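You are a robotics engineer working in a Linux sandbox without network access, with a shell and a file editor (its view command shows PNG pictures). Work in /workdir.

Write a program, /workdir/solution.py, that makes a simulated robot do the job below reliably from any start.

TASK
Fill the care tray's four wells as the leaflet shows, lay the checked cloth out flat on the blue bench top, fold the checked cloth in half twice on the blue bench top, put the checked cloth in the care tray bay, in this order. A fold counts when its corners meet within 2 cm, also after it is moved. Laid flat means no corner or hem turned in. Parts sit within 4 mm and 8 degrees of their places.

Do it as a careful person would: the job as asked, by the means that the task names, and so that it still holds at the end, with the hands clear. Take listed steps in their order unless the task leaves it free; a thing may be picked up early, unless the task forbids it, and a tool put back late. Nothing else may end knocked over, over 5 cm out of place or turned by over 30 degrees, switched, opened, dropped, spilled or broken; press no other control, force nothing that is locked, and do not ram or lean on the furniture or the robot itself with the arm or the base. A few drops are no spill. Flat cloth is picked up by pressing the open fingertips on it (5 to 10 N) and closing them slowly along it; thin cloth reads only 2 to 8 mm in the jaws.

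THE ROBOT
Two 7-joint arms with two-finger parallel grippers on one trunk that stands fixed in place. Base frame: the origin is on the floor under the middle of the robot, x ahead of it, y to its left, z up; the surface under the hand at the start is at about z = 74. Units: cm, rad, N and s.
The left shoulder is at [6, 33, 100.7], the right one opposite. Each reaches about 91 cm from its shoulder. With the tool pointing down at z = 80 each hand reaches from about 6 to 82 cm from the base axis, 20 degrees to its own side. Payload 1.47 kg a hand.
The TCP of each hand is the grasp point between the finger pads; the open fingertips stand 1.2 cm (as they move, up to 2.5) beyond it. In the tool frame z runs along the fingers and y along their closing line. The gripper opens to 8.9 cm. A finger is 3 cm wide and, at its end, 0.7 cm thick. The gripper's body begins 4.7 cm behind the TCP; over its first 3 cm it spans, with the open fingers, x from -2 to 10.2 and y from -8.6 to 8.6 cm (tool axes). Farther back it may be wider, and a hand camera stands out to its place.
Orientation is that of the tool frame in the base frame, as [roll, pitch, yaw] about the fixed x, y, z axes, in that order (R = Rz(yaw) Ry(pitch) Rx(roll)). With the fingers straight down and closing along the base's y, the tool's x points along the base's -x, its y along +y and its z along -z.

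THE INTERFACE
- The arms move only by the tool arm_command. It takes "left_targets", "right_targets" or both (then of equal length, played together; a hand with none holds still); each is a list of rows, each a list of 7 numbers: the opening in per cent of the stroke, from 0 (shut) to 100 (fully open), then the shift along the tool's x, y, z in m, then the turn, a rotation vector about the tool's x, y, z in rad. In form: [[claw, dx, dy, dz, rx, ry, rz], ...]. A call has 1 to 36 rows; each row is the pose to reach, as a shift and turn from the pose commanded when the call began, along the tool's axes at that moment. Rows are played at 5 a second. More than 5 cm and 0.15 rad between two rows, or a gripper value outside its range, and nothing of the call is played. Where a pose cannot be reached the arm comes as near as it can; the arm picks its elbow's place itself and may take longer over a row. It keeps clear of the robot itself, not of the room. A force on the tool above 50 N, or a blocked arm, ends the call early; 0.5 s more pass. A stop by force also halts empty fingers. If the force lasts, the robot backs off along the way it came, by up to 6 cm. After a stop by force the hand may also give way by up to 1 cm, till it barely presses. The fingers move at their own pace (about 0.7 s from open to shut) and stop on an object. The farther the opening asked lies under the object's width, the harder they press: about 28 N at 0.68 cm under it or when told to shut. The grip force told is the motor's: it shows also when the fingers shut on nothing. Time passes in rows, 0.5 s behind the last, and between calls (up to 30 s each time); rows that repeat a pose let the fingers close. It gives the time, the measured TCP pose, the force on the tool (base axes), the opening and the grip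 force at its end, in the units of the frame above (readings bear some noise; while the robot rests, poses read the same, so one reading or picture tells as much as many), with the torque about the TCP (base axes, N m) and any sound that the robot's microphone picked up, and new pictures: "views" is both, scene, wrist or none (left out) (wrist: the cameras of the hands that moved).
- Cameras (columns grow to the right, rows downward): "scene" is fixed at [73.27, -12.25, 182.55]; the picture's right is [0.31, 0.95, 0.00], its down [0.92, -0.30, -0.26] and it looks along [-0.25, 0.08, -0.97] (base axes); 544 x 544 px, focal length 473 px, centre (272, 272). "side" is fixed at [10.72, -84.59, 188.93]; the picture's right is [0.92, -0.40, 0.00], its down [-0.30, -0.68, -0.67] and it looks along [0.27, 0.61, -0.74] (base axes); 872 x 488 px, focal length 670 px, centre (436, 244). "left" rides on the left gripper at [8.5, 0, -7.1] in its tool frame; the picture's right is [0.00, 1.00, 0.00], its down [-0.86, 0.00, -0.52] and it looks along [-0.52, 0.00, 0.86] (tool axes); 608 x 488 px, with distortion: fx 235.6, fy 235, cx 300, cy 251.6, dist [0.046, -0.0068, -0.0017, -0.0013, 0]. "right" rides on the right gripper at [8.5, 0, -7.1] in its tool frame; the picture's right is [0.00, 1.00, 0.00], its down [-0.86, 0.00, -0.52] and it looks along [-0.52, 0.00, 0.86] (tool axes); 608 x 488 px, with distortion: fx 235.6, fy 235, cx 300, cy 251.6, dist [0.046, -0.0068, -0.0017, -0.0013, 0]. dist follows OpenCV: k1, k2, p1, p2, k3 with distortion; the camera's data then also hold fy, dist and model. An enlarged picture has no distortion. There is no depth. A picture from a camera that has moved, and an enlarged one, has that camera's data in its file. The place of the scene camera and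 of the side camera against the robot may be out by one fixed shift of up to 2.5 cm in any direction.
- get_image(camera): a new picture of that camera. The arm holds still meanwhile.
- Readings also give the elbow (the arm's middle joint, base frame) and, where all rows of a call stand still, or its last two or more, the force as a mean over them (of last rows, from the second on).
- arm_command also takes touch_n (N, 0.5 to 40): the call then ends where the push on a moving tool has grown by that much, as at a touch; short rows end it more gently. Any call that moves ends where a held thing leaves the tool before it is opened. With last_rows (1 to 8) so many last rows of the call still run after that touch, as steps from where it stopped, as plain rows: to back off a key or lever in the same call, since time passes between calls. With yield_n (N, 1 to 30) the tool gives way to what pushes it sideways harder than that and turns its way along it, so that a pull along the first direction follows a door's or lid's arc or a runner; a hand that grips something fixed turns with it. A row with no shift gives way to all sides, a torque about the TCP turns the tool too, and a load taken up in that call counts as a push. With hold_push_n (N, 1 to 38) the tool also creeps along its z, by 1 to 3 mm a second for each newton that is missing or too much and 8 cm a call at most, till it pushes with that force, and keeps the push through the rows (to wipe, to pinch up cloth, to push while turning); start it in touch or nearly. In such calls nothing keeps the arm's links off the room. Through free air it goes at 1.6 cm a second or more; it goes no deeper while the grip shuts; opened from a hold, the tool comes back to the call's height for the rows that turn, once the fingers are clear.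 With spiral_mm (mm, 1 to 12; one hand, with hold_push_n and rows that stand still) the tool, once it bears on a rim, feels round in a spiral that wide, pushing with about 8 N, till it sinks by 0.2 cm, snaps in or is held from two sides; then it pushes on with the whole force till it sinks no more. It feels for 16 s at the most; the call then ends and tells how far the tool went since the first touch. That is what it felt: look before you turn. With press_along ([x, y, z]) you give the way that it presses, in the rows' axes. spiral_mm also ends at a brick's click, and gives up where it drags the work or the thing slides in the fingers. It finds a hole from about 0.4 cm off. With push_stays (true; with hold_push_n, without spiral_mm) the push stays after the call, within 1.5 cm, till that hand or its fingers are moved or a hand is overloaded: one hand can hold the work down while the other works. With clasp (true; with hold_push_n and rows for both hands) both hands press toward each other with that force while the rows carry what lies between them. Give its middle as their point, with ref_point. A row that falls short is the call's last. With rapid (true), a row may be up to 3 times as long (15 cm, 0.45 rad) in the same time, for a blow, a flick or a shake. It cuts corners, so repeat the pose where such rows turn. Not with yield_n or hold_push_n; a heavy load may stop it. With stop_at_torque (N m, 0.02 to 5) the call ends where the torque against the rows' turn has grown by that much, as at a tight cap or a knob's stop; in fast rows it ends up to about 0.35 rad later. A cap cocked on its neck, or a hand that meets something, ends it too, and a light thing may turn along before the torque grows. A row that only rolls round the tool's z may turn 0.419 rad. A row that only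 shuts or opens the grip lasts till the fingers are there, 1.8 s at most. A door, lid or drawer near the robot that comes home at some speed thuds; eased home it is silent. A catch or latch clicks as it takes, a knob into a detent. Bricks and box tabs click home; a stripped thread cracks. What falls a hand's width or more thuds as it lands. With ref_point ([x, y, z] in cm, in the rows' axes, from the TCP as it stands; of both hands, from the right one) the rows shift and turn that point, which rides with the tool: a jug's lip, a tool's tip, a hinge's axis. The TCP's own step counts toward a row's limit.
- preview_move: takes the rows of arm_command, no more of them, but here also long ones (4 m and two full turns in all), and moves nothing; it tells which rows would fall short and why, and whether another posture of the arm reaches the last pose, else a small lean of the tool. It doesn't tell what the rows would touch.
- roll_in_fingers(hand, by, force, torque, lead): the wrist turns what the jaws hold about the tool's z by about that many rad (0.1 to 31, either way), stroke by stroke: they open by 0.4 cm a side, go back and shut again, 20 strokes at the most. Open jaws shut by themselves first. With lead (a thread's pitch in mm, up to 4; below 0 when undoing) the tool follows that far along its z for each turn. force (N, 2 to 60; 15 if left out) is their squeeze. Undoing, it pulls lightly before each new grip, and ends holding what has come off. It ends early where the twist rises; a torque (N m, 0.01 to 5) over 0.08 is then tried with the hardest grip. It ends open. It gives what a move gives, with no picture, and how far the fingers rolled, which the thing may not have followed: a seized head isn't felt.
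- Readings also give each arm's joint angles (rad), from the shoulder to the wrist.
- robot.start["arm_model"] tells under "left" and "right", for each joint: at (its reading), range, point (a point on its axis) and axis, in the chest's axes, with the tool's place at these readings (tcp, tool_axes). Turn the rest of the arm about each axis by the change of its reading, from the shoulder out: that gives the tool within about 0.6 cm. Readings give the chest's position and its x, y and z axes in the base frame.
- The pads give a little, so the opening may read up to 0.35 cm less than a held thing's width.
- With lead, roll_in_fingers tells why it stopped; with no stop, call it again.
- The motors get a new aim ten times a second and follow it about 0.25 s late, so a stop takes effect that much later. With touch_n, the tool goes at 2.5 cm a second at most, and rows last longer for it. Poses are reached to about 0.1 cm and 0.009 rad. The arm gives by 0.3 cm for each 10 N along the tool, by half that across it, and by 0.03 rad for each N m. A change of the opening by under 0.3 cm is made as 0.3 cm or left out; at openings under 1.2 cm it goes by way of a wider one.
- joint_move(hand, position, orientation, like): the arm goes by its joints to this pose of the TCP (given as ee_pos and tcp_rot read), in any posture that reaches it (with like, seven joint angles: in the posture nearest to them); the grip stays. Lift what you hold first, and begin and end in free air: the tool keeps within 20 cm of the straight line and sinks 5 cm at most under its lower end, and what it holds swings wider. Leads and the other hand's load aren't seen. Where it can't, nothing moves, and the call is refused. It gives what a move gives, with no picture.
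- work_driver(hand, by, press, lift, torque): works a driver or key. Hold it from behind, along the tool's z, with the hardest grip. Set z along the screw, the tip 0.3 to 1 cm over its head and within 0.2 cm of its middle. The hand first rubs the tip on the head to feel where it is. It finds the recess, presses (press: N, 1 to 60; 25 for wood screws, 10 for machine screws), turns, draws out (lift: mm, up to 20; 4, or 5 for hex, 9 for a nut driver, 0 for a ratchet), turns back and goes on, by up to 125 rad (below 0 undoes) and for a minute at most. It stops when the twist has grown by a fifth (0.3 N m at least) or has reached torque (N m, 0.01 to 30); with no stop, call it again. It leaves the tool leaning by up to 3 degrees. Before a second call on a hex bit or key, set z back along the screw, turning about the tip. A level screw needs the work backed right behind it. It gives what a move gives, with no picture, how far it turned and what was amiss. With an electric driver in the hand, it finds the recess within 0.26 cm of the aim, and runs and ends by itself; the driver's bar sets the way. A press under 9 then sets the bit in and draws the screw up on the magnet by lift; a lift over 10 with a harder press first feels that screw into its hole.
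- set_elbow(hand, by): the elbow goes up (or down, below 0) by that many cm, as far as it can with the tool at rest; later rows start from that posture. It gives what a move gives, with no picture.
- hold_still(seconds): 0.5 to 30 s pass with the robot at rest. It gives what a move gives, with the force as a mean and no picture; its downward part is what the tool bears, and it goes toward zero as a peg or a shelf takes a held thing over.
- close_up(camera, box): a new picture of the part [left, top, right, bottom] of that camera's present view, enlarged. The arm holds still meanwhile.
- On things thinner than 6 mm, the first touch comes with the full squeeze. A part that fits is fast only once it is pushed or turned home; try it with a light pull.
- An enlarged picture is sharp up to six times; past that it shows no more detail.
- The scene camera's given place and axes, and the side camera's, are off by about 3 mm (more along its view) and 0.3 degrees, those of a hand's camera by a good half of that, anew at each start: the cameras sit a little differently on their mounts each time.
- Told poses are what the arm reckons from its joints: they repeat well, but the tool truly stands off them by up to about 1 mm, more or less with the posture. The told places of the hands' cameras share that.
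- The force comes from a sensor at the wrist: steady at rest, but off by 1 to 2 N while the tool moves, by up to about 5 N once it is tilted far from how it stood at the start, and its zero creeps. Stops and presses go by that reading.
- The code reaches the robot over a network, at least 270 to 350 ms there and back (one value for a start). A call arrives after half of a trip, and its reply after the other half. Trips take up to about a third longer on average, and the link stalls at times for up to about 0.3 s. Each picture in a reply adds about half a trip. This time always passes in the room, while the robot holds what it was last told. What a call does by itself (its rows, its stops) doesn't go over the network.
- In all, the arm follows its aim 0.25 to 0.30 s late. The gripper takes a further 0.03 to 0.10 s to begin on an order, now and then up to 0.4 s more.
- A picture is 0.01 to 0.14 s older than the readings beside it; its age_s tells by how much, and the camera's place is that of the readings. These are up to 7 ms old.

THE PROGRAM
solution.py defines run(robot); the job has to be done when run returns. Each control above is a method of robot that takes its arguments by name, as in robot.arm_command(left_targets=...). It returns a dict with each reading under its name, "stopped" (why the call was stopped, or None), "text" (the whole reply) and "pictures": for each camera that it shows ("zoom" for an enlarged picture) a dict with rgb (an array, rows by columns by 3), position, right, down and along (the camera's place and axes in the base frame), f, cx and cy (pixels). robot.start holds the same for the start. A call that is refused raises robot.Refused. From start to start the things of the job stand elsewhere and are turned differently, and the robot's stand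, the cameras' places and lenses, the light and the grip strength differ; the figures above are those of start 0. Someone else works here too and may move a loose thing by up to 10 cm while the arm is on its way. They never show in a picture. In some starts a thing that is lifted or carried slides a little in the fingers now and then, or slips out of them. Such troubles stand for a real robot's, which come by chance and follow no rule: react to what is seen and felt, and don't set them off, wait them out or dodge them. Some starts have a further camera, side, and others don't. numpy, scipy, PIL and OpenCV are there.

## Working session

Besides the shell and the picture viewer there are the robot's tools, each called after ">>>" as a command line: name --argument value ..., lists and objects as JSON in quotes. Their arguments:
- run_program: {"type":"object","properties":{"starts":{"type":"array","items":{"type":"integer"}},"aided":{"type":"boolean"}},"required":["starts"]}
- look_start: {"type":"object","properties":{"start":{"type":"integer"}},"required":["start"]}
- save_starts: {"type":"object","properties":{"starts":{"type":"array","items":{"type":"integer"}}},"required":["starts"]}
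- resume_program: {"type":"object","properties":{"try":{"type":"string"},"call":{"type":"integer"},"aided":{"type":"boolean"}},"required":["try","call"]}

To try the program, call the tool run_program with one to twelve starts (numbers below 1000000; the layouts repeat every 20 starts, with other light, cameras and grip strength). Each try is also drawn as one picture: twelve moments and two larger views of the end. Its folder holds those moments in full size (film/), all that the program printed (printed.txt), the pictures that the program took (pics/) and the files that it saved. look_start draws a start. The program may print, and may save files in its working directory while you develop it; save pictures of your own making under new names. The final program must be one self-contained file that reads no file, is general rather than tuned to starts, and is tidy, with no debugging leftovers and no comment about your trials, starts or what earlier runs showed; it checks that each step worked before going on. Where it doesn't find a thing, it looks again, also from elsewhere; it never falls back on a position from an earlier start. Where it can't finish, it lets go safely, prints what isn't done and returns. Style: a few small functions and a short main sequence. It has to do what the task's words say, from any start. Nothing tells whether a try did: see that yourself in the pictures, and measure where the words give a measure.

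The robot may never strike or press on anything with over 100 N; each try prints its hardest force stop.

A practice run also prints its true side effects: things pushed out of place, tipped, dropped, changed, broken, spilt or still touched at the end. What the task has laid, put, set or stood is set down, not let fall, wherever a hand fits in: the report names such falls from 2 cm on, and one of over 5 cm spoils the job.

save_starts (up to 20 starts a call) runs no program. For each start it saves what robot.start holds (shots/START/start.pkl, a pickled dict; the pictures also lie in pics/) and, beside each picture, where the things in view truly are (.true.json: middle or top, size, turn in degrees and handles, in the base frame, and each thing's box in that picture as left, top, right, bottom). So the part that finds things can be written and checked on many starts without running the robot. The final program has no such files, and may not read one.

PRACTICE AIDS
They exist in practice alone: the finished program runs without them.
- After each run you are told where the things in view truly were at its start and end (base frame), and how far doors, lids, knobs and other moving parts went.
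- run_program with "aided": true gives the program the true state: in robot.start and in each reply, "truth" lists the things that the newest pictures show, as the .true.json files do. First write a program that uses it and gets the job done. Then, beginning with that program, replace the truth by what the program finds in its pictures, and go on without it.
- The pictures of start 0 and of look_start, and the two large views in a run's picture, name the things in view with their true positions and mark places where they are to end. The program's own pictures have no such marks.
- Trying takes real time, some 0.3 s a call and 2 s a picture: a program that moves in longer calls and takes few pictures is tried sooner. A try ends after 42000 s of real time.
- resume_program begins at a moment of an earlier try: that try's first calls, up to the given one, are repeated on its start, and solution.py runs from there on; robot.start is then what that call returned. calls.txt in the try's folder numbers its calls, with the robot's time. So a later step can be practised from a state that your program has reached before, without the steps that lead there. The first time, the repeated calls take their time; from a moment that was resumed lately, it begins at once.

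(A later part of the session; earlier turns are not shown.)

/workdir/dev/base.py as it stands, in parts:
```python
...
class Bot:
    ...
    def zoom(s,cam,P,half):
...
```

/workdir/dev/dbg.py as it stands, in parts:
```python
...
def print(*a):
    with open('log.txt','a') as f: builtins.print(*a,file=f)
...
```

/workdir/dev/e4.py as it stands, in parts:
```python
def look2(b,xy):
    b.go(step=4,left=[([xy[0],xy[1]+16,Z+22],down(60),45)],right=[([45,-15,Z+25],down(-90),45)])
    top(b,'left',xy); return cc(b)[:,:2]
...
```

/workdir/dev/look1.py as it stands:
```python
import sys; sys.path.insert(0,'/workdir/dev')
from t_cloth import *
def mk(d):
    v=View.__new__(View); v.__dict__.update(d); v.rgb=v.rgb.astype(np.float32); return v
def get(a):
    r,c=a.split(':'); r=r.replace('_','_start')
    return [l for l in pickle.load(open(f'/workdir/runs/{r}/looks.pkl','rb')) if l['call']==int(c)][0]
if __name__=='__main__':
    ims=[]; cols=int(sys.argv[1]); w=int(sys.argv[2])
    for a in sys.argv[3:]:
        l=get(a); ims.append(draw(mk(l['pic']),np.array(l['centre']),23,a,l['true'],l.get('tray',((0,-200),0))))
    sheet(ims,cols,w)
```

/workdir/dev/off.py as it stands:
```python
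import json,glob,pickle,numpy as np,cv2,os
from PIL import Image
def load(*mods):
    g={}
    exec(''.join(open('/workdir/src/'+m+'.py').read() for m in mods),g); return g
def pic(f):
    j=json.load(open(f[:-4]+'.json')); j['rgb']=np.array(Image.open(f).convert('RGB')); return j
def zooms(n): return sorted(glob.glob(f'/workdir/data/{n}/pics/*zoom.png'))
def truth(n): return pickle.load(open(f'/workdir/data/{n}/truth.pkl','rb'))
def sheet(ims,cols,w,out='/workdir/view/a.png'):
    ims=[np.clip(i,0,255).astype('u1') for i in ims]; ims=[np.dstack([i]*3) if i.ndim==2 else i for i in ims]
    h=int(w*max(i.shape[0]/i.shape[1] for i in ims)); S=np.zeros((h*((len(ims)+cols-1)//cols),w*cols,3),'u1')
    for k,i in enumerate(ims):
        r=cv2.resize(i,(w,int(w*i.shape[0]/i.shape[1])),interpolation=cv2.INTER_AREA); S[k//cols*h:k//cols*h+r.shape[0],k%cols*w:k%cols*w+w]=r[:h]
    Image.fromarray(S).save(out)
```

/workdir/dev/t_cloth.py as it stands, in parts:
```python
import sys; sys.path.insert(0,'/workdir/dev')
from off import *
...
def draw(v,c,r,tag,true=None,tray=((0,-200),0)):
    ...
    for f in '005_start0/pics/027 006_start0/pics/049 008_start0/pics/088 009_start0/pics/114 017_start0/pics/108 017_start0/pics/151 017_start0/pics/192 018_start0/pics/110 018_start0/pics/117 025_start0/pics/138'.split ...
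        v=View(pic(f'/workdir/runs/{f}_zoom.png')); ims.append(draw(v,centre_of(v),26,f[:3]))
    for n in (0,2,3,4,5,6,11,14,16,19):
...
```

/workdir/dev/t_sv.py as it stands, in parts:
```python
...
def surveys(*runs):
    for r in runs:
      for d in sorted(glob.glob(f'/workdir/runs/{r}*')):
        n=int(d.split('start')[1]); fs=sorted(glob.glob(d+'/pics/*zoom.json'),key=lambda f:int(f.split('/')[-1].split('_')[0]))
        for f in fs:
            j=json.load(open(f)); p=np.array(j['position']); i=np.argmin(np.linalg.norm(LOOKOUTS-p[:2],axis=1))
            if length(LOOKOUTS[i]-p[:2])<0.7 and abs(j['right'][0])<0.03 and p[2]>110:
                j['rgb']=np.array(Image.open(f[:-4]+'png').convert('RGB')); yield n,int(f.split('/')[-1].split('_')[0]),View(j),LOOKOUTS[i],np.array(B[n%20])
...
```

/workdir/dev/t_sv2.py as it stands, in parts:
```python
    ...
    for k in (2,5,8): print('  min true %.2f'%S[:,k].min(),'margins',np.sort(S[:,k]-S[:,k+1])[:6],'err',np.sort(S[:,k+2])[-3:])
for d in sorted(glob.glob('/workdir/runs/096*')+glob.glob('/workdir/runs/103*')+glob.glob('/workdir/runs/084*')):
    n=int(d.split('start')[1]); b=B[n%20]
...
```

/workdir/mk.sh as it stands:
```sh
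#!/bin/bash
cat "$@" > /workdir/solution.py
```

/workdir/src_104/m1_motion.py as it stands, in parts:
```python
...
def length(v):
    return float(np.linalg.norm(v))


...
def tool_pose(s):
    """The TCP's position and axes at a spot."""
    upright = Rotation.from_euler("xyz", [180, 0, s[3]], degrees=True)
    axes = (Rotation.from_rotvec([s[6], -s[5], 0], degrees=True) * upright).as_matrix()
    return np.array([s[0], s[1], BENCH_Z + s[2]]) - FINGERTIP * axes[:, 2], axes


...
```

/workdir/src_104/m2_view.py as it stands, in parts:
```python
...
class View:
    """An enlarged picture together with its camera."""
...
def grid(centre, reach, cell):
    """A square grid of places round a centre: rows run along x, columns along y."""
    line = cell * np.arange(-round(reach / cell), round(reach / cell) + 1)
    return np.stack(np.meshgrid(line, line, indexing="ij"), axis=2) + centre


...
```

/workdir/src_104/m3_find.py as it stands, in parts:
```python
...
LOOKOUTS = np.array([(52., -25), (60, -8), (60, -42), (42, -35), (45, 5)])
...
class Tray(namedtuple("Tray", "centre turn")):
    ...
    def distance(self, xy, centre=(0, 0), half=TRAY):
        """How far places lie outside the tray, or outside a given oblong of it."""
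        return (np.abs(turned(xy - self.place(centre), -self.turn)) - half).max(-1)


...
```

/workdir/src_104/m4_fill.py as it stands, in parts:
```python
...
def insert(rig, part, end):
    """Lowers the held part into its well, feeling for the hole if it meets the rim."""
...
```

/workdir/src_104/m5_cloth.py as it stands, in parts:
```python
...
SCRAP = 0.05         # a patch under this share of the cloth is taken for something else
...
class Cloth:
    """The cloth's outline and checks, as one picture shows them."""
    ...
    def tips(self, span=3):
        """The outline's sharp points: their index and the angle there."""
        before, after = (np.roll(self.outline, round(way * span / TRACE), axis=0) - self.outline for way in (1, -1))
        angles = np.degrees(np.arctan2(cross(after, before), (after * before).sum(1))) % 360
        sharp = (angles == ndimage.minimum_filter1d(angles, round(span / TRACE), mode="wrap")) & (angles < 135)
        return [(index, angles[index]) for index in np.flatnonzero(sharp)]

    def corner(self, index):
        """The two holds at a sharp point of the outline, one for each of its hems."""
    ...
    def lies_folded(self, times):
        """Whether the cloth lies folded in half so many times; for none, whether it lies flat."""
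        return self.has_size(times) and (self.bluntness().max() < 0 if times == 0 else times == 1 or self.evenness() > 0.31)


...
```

```bash
cd /workdir; ls runs/104_start149/pics | tail -32 | tr '\n' ' '; cat mont.py
```

```text
from PIL import Image,ImageDraw
import os
def mont(files,out,cols=3,w=520):
    ims=[Image.open(f).convert('RGB') for f in files]
    ims=[im.resize((w,int(im.height*w/im.width)),Image.LANCZOS) for im in ims]
    rows=[ims[i:i+cols] for i in range(0,len(ims),cols)]
    H=sum(max(i.height for i in r) for r in rows)
    W=Image.new('RGB',(w*min(cols,len(ims)),H)); y=0;k=0
    for r in rows:
        for j,im in enumerate(r):
            W.paste(im,(j*w,y)); ImageDraw.Draw(W).text((j*w+3,y+3),'/'.join(files[k].split('/')[-2:]),fill=(255,255,0)); k+=1
        y+=max(i.height for i in r)
    W.save(out)
if __name__=='__main__':
    cols=int(sys.argv[1]); w=int(sys.argv[2])
    mont(sys.argv[3:],'/workdir/view/a.png',cols,w)
```

```bash
cd /workdir; p=runs/104_start149/pics; python3 mont.py 3 640 $p/{448,486,488}_zoom.png
```

```text
(no output)
```

View /workdir/view/a.png

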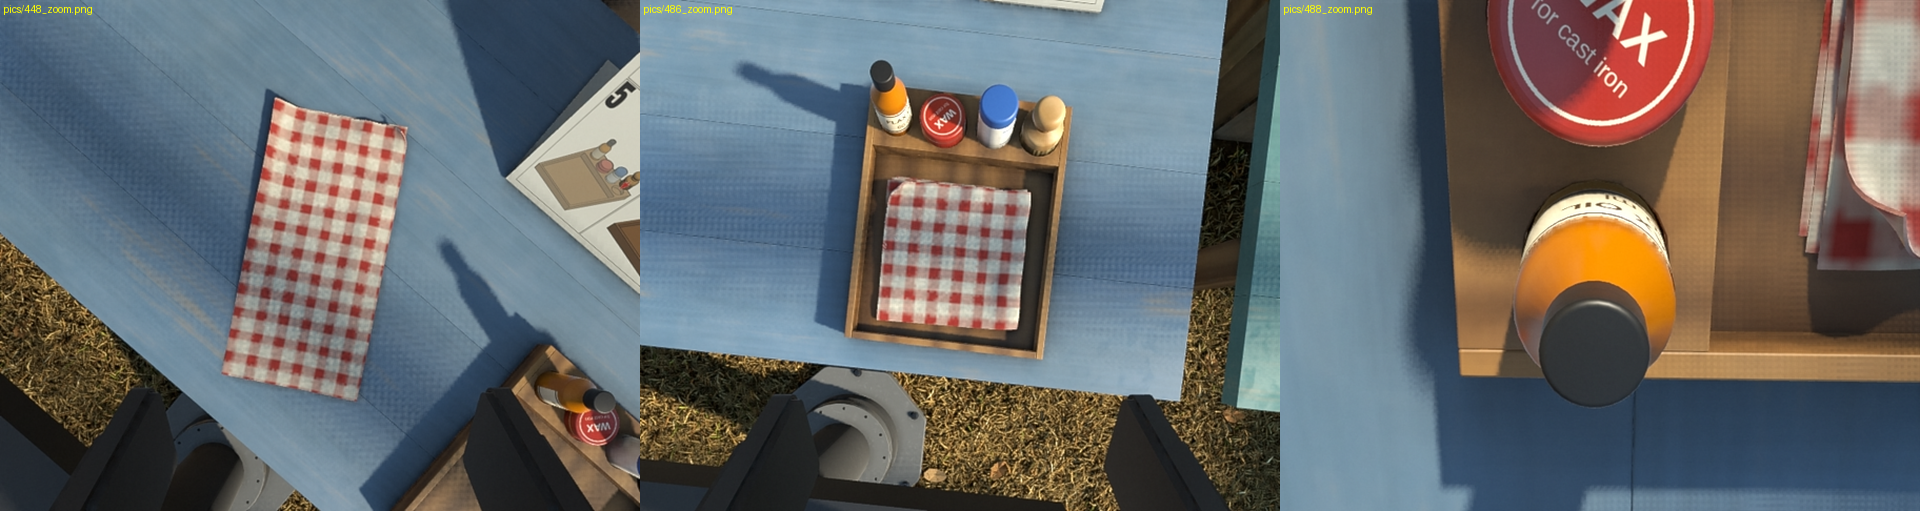

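```bash
cd /workdir && cat > dev/look2.py <<'EOF'
"""looks of an unaided run: python3 dev/look2.py cols w 104_149[:a,b,c]"""
import sys; sys.path.insert(0,'/workdir/dev')
from t_cloth import *
import json,glob
from PIL import Image
B={0:(53,5),1:(53,5),2:(63,10),12:(63,10),3:(58,0),6:(58,0),7:(58,0),4:(68,10),13:(68,10),15:(68,10),5:(68,-10),8:(73,0),9:(68,5),10:(68,-5),16:(68,-5),11:(53,0),14:(58,-5),17:(63,0),18:(53,-10),19:(58,10)}
def looks(a):
    r,*c=a.split(':'); n=int(r.split('_')[1]); d='/workdir/runs/'+r.replace('_','_start'); b=np.array(B[n%20]); tray=Tray(b+(-16.4,-33),0)
    for f in sorted(glob.glob(d+'/pics/*zoom.json'),key=lambda f:int(f.split('/')[-1].split('_')[0])):
        i=int(f.split('/')[-1].split('_')[0])
        if c and str(i) not in c[0].split(','): continue
        j=json.load(open(f)); p=np.array(j['position'])
        if p[2]>110 and not (np.linalg.norm(LOOKOUTS-p[:2],axis=1).min()<0.7 and abs(j['right'][0])<0.03):
            j['rgb']=np.array(Image.open(f[:-4]+'png').convert('RGB')); v=View(j)
            cl=Cloth(v,grid(p[:2],32,.1),tray,b[0]-34)
            if cl.share>SCRAP: yield f'{r}:{i}',v,cl,tray
if __name__=='__main__':
    ims=[]
    for a in sys.argv[3:]:
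        for name,v,cl,tray in looks(a):
            ims.append(draw(v,cl.centre,23,name,np.zeros((4,3)),tuple(tray))); print(name.split(':')[1],'%.0f'%(100*cl.share),end='; ')
    sheet(ims,int(sys.argv[1]),int(sys.argv[2]))
EOF
cat dev/t_cloth.py; python3 dev/look2.py 6 320 104_149
```

```text
import sys; sys.path.insert(0,'/workdir/dev')
from off import *
g=load('m0_head','m1_motion','m2_view','m3_find','m5_cloth'); globals().update(g)
def draw(v,c,r,tag,true=None,tray=((0,-200),0)):
    P=grid(c,r,0.1); cl=Cloth(v,P,Tray(np.array(tray[0]),tray[1]),tray[0][0]-17.7)
    im=(255*(v.colours(P,0.2)/255)**0.7)[::-1,::-1].astype('u1').copy()
    px=lambda p:(int((c[1]+r-p[1])*10),int((c[0]+r-p[0])*10))
    cv2.putText(im,tag+' %d%%'%(cl.share*100),(3,16),0,.6,(255,255,0),2)
    if cl.share<=SCRAP: return im
    cv2.polylines(im,[np.array([px(p) for p in cl.outline])],True,(0,255,0),1)
    for k in true if true is not None else []: cv2.circle(im,px(k),6,(255,0,255),2)
    for i,a in cl.tips():
        hs=cl.corner(i); h=hs[0]; col=(255,255,0) if h.sure>0.5 else (0,0,0)
        cv2.putText(im,'%.1f%s%s'%(h.sure,'-+'[int(h.kind>0)],'-+'[int(h.side>0)]),(px(h.xy)[0]-20,px(h.xy)[1]-6),0,.55,col,2)
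        if h.sure>0.5:
            for way,hh in zip((1,-1),hs):
                e,run=cl.hem_end(i,way,hh.kind)
                if e: cv2.line(im,px(hh.xy+.5*hh.inward),px(e.xy+.5*e.inward),(0,255,255),2)
    return im
def centre_of(v):
    d=v.axes.T@np.r_[(np.array(v.rgb.shape[1::-1])/2-v.middle)/v.focus,1]; return v.eye[:2]+d[:2]*v.eye[2]/-d[2]
if __name__=='__main__':
    ims=[]
    for f in '005_start0/pics/027 006_start0/pics/049 008_start0/pics/088 009_start0/pics/114 017_start0/pics/108 017_start0/pics/151 017_start0/pics/192 018_start0/pics/110 018_start0/pics/117 025_start0/pics/138'.split():
        v=View(pic(f'/workdir/runs/{f}_zoom.png')); ims.append(draw(v,centre_of(v),26,f[:3]))
    for n in (0,2,3,4,5,6,11,14,16,19):
        T=truth(n); v=View(pic(zooms(n)[1])); ims.append(draw(v,np.array(T['checked cloth']['centre'][:2]),20,str(n),T['checked cloth']['own_corners']))
    sheet(ims,5,370)
118 24; 138 38; 159 54; 161 53; 179 53; 200 58; 220 94; 232 99; 244 99; 262 94; 274 99; 286 100; 304 91; 316 98; 327 100; 346 85; 364 93; 375 100; 387 101; 405 99; 416 101; 428 102; 448 52; 470 27; 486 26; 
```

View /workdir/view/a.png

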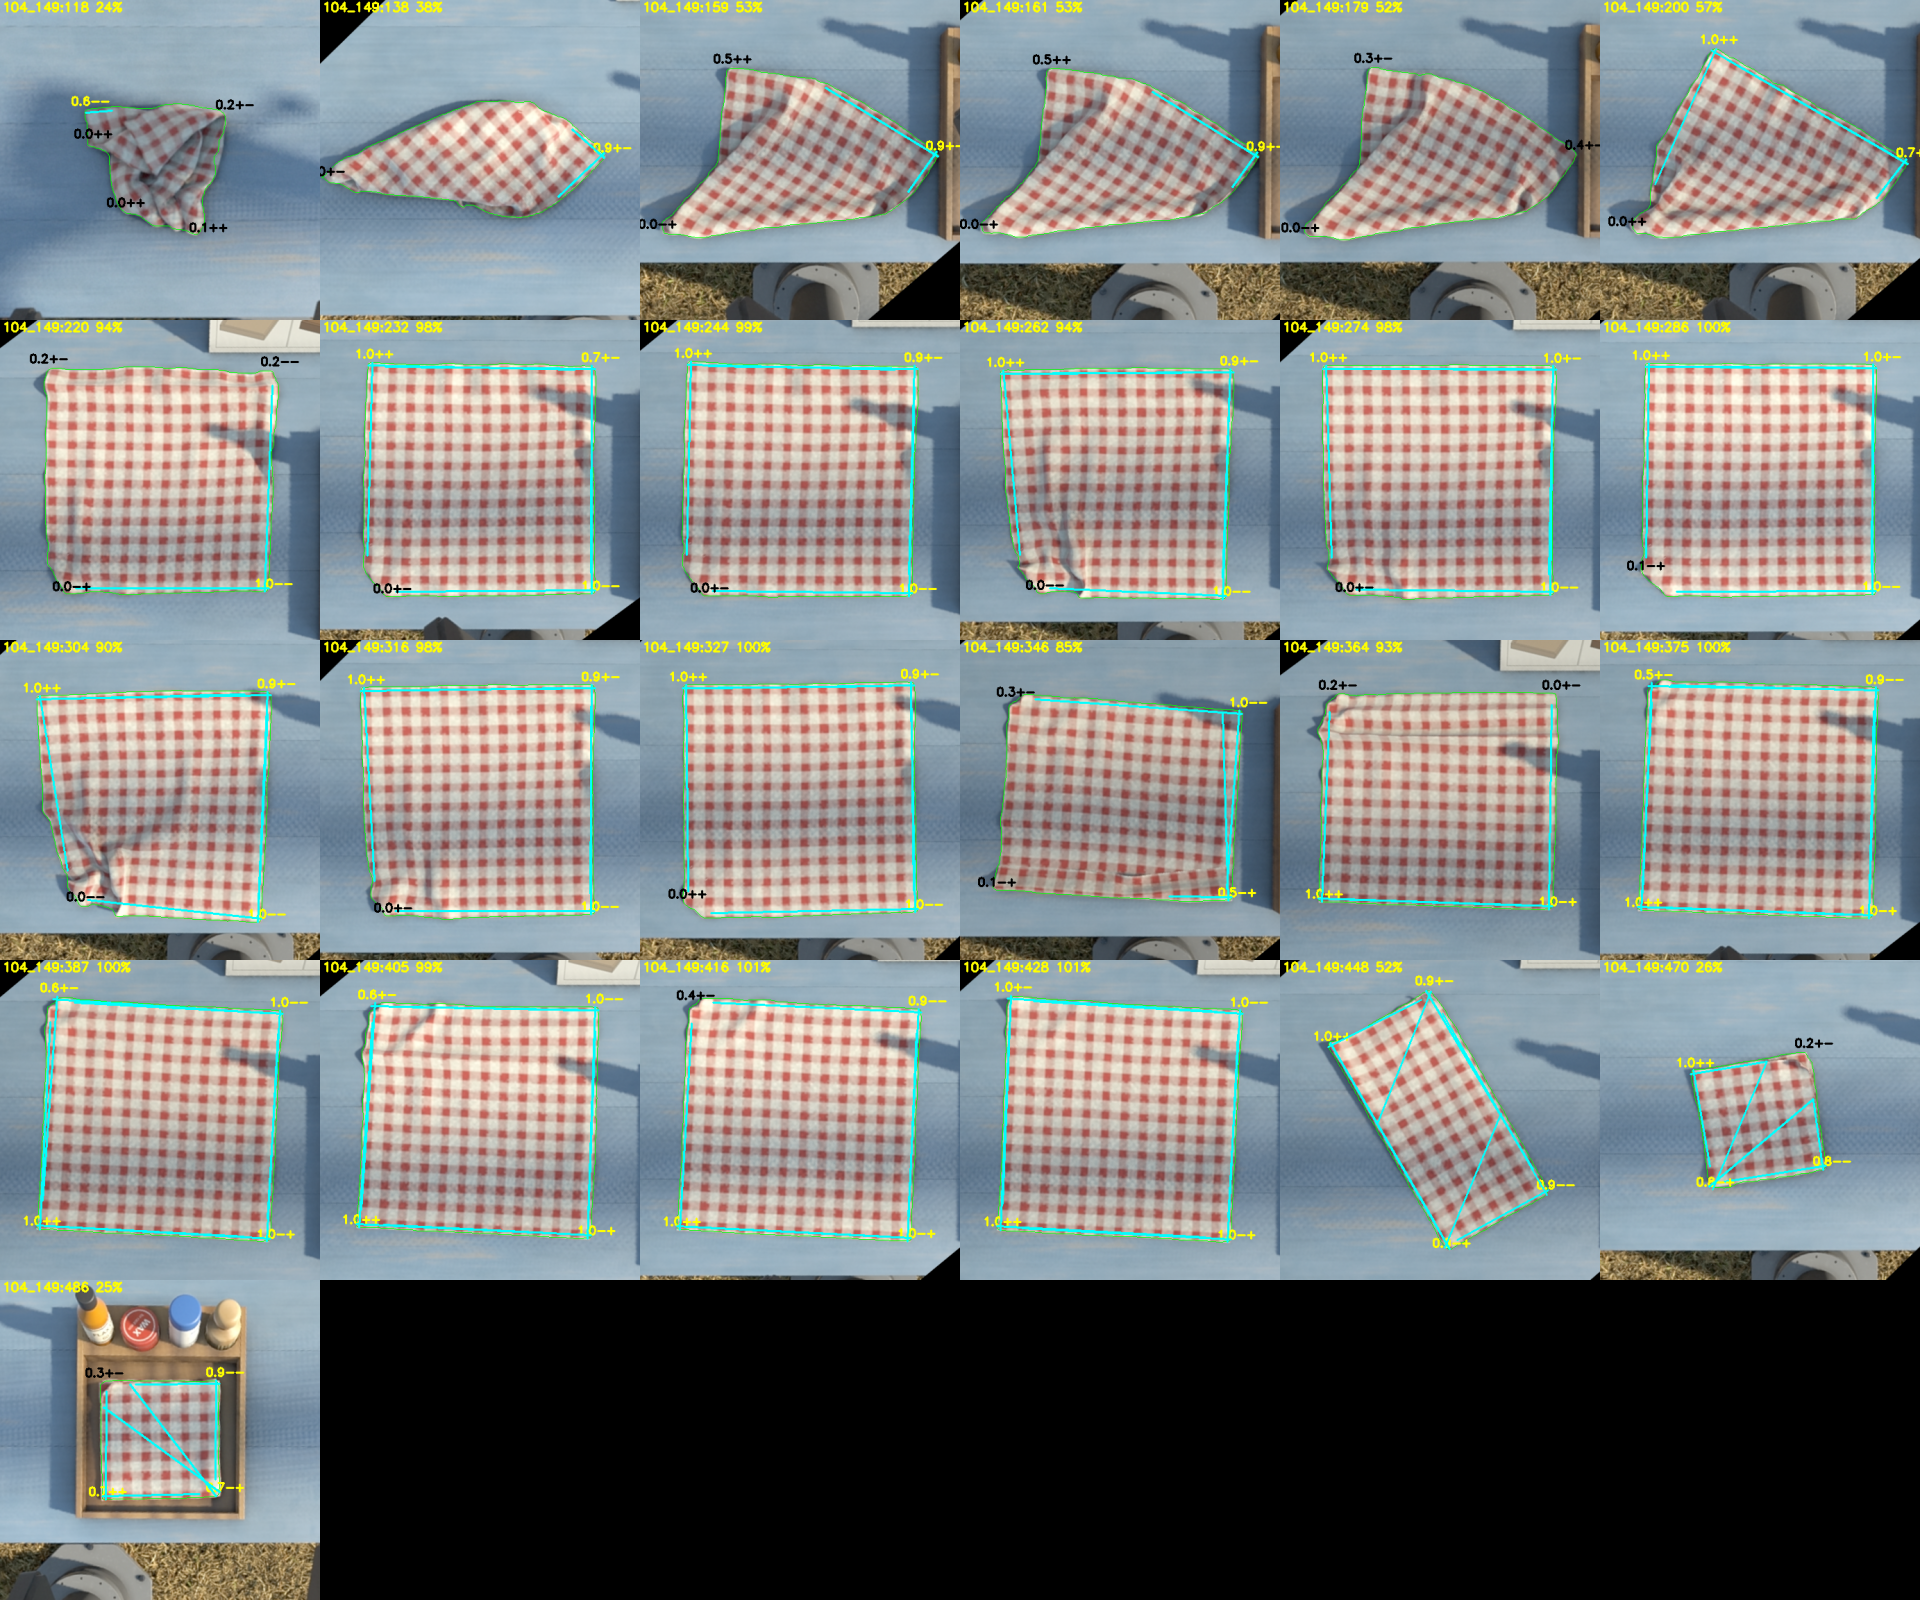

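```bash
cd /workdir && cat > dev/t_up.py <<'EOF'
import sys; sys.path.insert(0,'/workdir/dev')
from look1 import *
import glob
R=[]
for d in sorted(glob.glob('/workdir/runs/084*')+glob.glob('/workdir/runs/096*')+glob.glob('/workdir/runs/103*')+glob.glob('/workdir/runs/064*')):
    try: L=pickle.load(open(d+'/looks.pkl','rb'))
    except Exception: continue
    for l in L:
        k=l['true']; m=spatial.distance.pdist(k).max()
        if 0<m<3.6 and 'tray' in l:
            tray=Tray(np.array(l['tray'][0]),l['tray'][1]); cl=Cloth(mk(l['pic']),grid(np.array(l['centre']),20,.1),tray,0)
            if not cl.lies_folded(2): continue
            i=min((i for i,_ in cl.tips()),key=lambda i:length(cl.outline[i]-k[:,:2].mean(0)))
            R.append((np.ptp(k[:,2]),cl.corner(i)[0].sure,m,spatial.distance.pdist(k[:,:2]).max(),d[-12:].split('/')[-1].replace('start','')+':%d'%l['call']+('bay' if tray.distance(cl.centre)<0 else '')))
for r in sorted(R,reverse=True): print('%.1f s%.1f m%.1f/%.1f %s'%r,end=' | ')
EOF
python3 dev/t_up.py; grep -n "close_up" runs/104_start149/calls.txt | tail -16 | cut -c1-60
```

```text
1.9 s0.2 m3.1/2.7 084_101:357bay | 1.9 s0.1 m3.1/2.7 084_101:359bay | 1.8 s0.6 m2.6/2.3 084_101:343 | 1.7 s0.7 m2.2/2.2 084_101:328 | 1.6 s0.6 m2.4/2.1 103_123:342 | 1.4 s0.2 m1.6/0.8 103_120:191 | 1.4 s0.9 m1.4/0.6 103_120:205bay | 1.4 s0.0 m1.8/1.3 103_123:356bay | 1.3 s0.9 m2.1/1.7 064_85:247 | 1.3 s0.4 m3.5/3.5 084_92:173 | 1.3 s0.4 m2.0/1.6 096_113:387 | 1.3 s0.5 m2.1/2.1 064_85:266bay | 1.3 s0.5 m2.0/1.7 084_95:477bay | 1.3 s0.0 m3.2/2.9 084_96:246bay | 1.3 s0.0 m3.2/2.9 084_96:244bay | 1.2 s0.5 m1.4/1.1 096_113:402bay | 1.1 s0.4 m2.8/2.6 084_95:462 | 1.1 s1.0 m1.3/0.8 103_114:235bay | 1.1 s0.9 m1.6/1.6 103_138:426bay | 1.1 s0.1 m2.6/2.4 084_98:249bay | 1.0 s1.0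 m1.6/1.5 103_114:221 | 1.0 s0.1 m2.9/2.7 084_96:229 | 0.9 s1.0 m1.4/1.1 103_119:212 | 0.9 s1.0 m1.9/1.9 064_80:234 | 0.8 s0.9 m1.1/0.8 064_80:248bay | 0.8 s0.9 m1.1/1.0 096_110:320bay | 0.8 s0.3 m1.4/1.4 084_97:214bay | 0.7 s1.0 m1.4/1.3 096_105:225 | 0.7 s0.9 m1.1/0.8 103_119:226bay | 0.7 s0.8 m1.0/0.8 103_124:307bay | 0.7 s0.6 m1.7/1.6 064_84:270 | 0.7 s0.4 m1.6/1.6 064_84:286 | 0.7 s0.0 m3.1/3.0 084_93:369 | 0.7 s0.0 m3.1/3.0 084_93:367 | 0.6 s0.8 m1.8/1.8 064_83:264 | 0.6 s0.8 m2.1/2.1 064_90:506 | 0.6 s0.7 m1.9/1.9 096_108:265 | 0.6 s0.7 m1.3/1.3 103_121:208 | 0.6 s0.6 m3.4/3.4 084_98:235 | 0.6 s0.6 m0.9/0.9 096_108:280bay | 0.6 s0.3 m1.4/1.4 096_110:305 | 0.6 s0.2 m1.0/1.0 103_124:292 | 0.6 s0.1 m1.6/1.6 064_89:192 | 0.6 s1.0 m1.3/1.2 096_105:244bay | 0.6 s0.8 m0.9/0.8 103_121:222bay | 0.6 s0.8 m1.1/0.9 096_111:209bay | 0.6 s0.5 m1.1/1.0 064_91:208bay | 0.5 s1.0 m0.7/0.6 096_107:224bay | 0.5 s1.0 m1.0/0.9 064_83:278bay | 0.5 s0.9 m0.8/0.8 103_117:234bay | 0.5 s0.9 m1.1/1.1 064_82:248bay | 0.5 s0.8 m1.8/1.7 084_97:199 | 0.5 s0.8 m0.6/0.5 096_112:204bay | 0.5 s0.8 m1.0/1.0 084_94:236bay | 0.5 s0.7 m1.3/1.3 096_116:444bay | 0.5 s0.7 m0.8/0.8 096_107:210 | 0.5 s0.6 m1.6/1.5 096_111:195 | 0.5 s0.6 m1.3/1.3 084_102:307bay | 0.5 s0.6 m1.3/1.3 084_102:305bay | 0.5 s0.5 m1.6/1.6 084_102:291 | 0.5 s0.5 m0.9/0.8 096_112:190 | 0.5 s0.4 m1.5/1.5 084_94:222 | 0.5 s0.4 m1.3/1.3 084_103:240bay | 0.5 s0.3 m1.9/1.9 096_116:429 | 0.5 s0.1 m2.6/2.5 103_138:412 | 0.5 s0.0 m3.1/3.1 084_92:187bay | 0.4 s0.5 m1.5/1.5 084_99:193 | 0.4 s0.4 m2.2/2.2 064_91:194 | 0.4 s0.4 m0.9/0.9 103_115:225 | 0.4 s0.4 m1.4/1.3 103_122:230 | 0.4 s1.0 m0.6/0.5 103_115:240bay | 0.4 s0.9 m1.1/1.0 096_106:203bay | 0.4 s0.6 m1.0/0.9 103_122:244bay | 0.4 s0.5 m1.2/1.2 084_99:207bay | 0.3 s0.7 m1.2/1.2 096_106:189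 | 0.3 s0.7 m1.9/1.9 064_82:234 | 0.3 s0.7 m2.2/2.2 084_103:226 | 0.3 s0.1 m1.0/1.0 103_117:219 | 0.2 s0.9 m0.8/0.8 064_87:241bay | 0.2 s0.7 m1.4/1.4 064_87:227 | 340:340 834.3 s close_up
357:357 872.8 s close_up
368:368 898.7 s close_up
379:379 927.5 s close_up
398:398 970.9 s close_up
419:419 1032.4 s close_up
421:421 1035.5 s close_up
434:434 1073.9 s close_up
436:436 1079.0 s close_up
438:438 1081.3 s close_up
440:440 1083.7 s close_up
442:442 1085.9 s close_up
444:444 1088.2 s close_up
446:446 1090.4 s close_up
448:448 1092.6 s close_up
450:450 1094.7 s close_up
```

```bash
cd /workdir && cat dev/xb.sh; cat dev/x35.py | head -30; cat dev/xf.py | head -40
```

```text
#!/bin/bash
cd /workdir; ./mk.sh src/m[0-7]*.py dev/dbg.py dev/r.py dev/xh.py dev/xf.py "$@"
def take(rig, spots):
    (first, crease), (second, hems) = spots.items(); G['hands']=(first,second)
    if not (rig.move({hand: [s + [0, 0, 6, 0, 0, 0, 0]] for hand, s in spots.items()}) and pinch_up(rig, {first: crease})): return False
    say('crease',round(rig.opening(first),2)); peek(rig,first,(210,170,390,350))
    shutting = [spot(hems[:2], 1.2, hems[3], grip, hems[5:]) for grip in (hems[4], 30, 0, 0)]
    lifting = [spot(crease[:2], height, crease[3], 0, crease[5:]) for height in (3,RIDGE)]
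    rig.move({first: lifting, second: shutting[:1] * 2}, step=1.2); pairs('lifted'); peek(rig,second,(210,170,390,350))
    rig.play({second: shutting[1:2]*2}); pairs('half'); peek(rig,first,(210,170,390,350))
    rig.play({second: shutting[2:]}); pairs('shut'); peek(rig,second,(210,170,390,350))
    return True
def cc(rig,tag=''):
    pairs(tag); peek(rig,G['hands'][1],(210,170,390,350))
def run(robot):
    global second_fold_plans
    second_fold_plans=sfp
    trial(robot,take)
INSET=2.0
def sfp(things, cloth, crease_side):
    hems, crease = sorted(middle_lines(cloth)[0], key=lambda xy: xy @ heading(crease_side))
    along = unit(crease - hems)
    for facing in angle_of(along) + np.array([90, -90]):
        pinches = Pinch(crease - 1.2 * along, facing, 55), Pinch(hems + INSET*along, facing, 55, 20 * along)
        yield from (plan for plan in pair_plans(things, *pinches, SECOND_FOLD, (15, 0, 30)) if heading(plan.direction)[0] < 0)
ROUNDS=30
G={}
def setup(robot):
    rig,T=begin(robot); k=K(rig); t=tr(rig); mid=np.array(t.get('centre',t.get('top'))[:2])
    T.cloth=mid; cloth=look_at_cloth(rig,T); k=K(rig)
    side=angle_of(cloth.centre-k[:,:2].mean(0))
    G.update(rig=rig,T=T,k0=k,cloth=cloth,side=side)
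    return rig,T,cloth,side
def order(plan):
    k=G['k0']; (first,c),(second,h)=((hand,w[ONTO]) for hand,w in plan.ways.items())
    G['out']=out=unit(h[:2]-c[:2]); G['mid']=h[:2]
    turn=plan.ways[second][-1,3]-h[3]; lead=heading(plan.direction-turn); G['lead']=turned(out,90)*np.sign(turned(out,90)@lead)
    a=(k[:,:2]-h[:2])@G['lead']; low=list(np.argsort(-a)[:2]); up=list(np.argsort(a)[:2])
    G['low'],G['up']=low,up
def flat_state(tag):
    k=K(G['rig']); o=G['low']+G['up']; say(tag,np.abs((k[o,:2]-G['mid'])@G['lead']),(k[o,:2]-G['mid'])@G['out'],k[o,2]-74)
def fin_state(tag,plan):
    k=K(G['rig']); o=G['low']+G['up']; r=np.c_[turned(k[:,:2]-plan.middle,-plan.direction),k[:,2]-74][o]
    say(tag,r[:,0]-r[:,0].min(),r[:,1]-r[:,1].mean(),r[:,2],np.round(mism(k)[1],1))
def cc(rig,tag=''):
    k=K(rig); o=G['low']+G['up']; say('\n'+tag,k[o,2]-k[o,2].min(),round(k[o,2].min()-74,1))
def trial(robot,take,jitter=(0,0,0,0)):
    global pinch_doubled
    rig,T,cloth,side=setup(robot)
    plan=first_possible(rig,second_fold_plans(T,cloth,side)); order(plan)
    for (hand,way),j in zip(plan.ways.items(),(jitter[:2],jitter[2:])): way[:UP+1,:2]+=j[0]*G['lead']+j[1]*G['out']
    flat_state('start')
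    pinch_doubled=take
    ok=relay(rig,T,plan); fin_state('\nlaid %s'%ok,plan)
    return rig,T,plan
def pairs(tag):
    rig=G['rig']; k=K(rig); c=np.mean([rig.at(h)[:3] for h in HANDS],axis=0); o=G['low']+G['up']
    a,b=(rig.at(h)[:3] for h in G['hands']); u=unit(b-a); r=k[o]-[0,0,74]-b; al=r@u; d=np.linalg.norm(r-np.outer(al,u),axis=1)
    say('\n'+tag,d,al,round(rig.opening(G['hands'][1]),2),np.round(rig.now[G['hands'][1]+'_force'],1))
def widen(W,hand,out,by,down):
    w=W[hand]
    for i in range(UP,len(w)):
        w[i,:2]+=by*turned(out,w[i,3]-w[ONTO,3]); w[i,2]=max(w[i,2]-down,0.8)
```

```bash
cd /workdir && cat dev/xh.py
```

```text
ROUNDS=10
def K(rig): return np.array(tr(rig)["own_corners"])
np.set_printoptions(linewidth=200,suppress=True); _s=say
def say(*a): _s(*[np.round(x,1).tolist() if hasattr(x,"tolist") and x.dtype!=bool else x for x in a])
def peek(rig,h,box=(170,170,430,370)): rig.call('close_up',camera=h,box=list(box))
def begin(robot):
    import pickle
    rig=Rig(robot); T=Things()
    robot.start['pictures']={h:dict(cx=300,cy=251.6,f=235.6,rgb=np.zeros((488,608,3))) for h in HANDS}
    if 'arm_model' not in robot.start: robot.start['arm_model']=ARM
    t=[t for t in robot.start['truth'] if t['name']=='blue bench top'][0]; b=np.array(t.get('top',t.get('centre'))[:2])
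    T.tray=Tray(b+(-16.4,-33),0); T.near_edge=b[0]-34; T.left_edge=b[1]+62; T.leaflet=(b[0]+12.5,b[1]-9); T.note_placed(PARTS)
    return rig,T
ARM={'left': {'at': [0.69551, -0.24819, -0.24295, 2.03872, -0.06091, 1.34425, -2.66826], 'range': [[-3.05433, 3.05433], [-2.02458, 2.05949], [-3.05433, 3.05433], [-0.05236, 3.15905], [-3.05433, 3.05433], [-1.65806, 3.10669], [-3.05433, 3.05433]], 'point': [[6.0, 33.0, 0.0], [6.0, 33.0, 0.0], [0.47, 37.61, 28.4], [5.07, 35.42, 29.65], [36.54, 19.83, 29.51], [36.54, 19.83, 29.51], [43.31, 16.36, 19.81]], 'axis': [[0.0, 0.0, -1.0], [0.6408, 0.7677, 0.0], [0.1886, -0.1574, -0.9694], [0.443, 0.8946, -0.0591], [-0.8673, 0.4443, 0.2244], [0.456, 0.89, 0.0002], [-0.0002, -0.0001, 1.0]], 'slides': [False, False, False, False, False, False, False], 'tcp': [43.31, 16.36, 4.83], 'tool_axes': [[-1.0, 0.0001, -0.0002], [0.0001, 1.0, 0.0001], [0.0002, 0.0001, -1.0]]}, 'right': {'at': [1.44443, -0.39863, -0.86272, 2.06106, -0.30683, 1.35734, -2.45201], 'range': [[-3.05433, 3.05433], [-2.02458, 2.05949], [-3.05433, 3.05433], [-0.05236, 3.15905], [-3.05433, 3.05433], [-1.65806, 3.10669], [-3.05433, 3.05433]], 'point': [[6.0, -33.0, 0.0], [6.0, -33.0, 0.0], [4.57, -44.28, 27.0], [8.92, -41.66, 28.33], [37.45, -21.19, 28.31], [37.45, -21.19, 28.31], [43.32, -16.35, 18.62]], 'axis': [[0.0, 0.0, 1.0], [-0.992, 0.126, 0.0], [-0.0489, -0.385, 0.9216], [-0.557, 0.7764, 0.2948], [0.7544, 0.6215, -0.2113], [-0.6359, 0.7718, -0.0005], [0.0007, 0.0, -1.0]], 'slides': [False, False, False, False, False, False, False], 'tcp': [43.33, -16.35, 3.64], 'tool_axes': [[-1.0, 0.0004, -0.0007], [0.0004, 1.0, 0.0], [0.0007, 0.0, -1.0]]}}
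```

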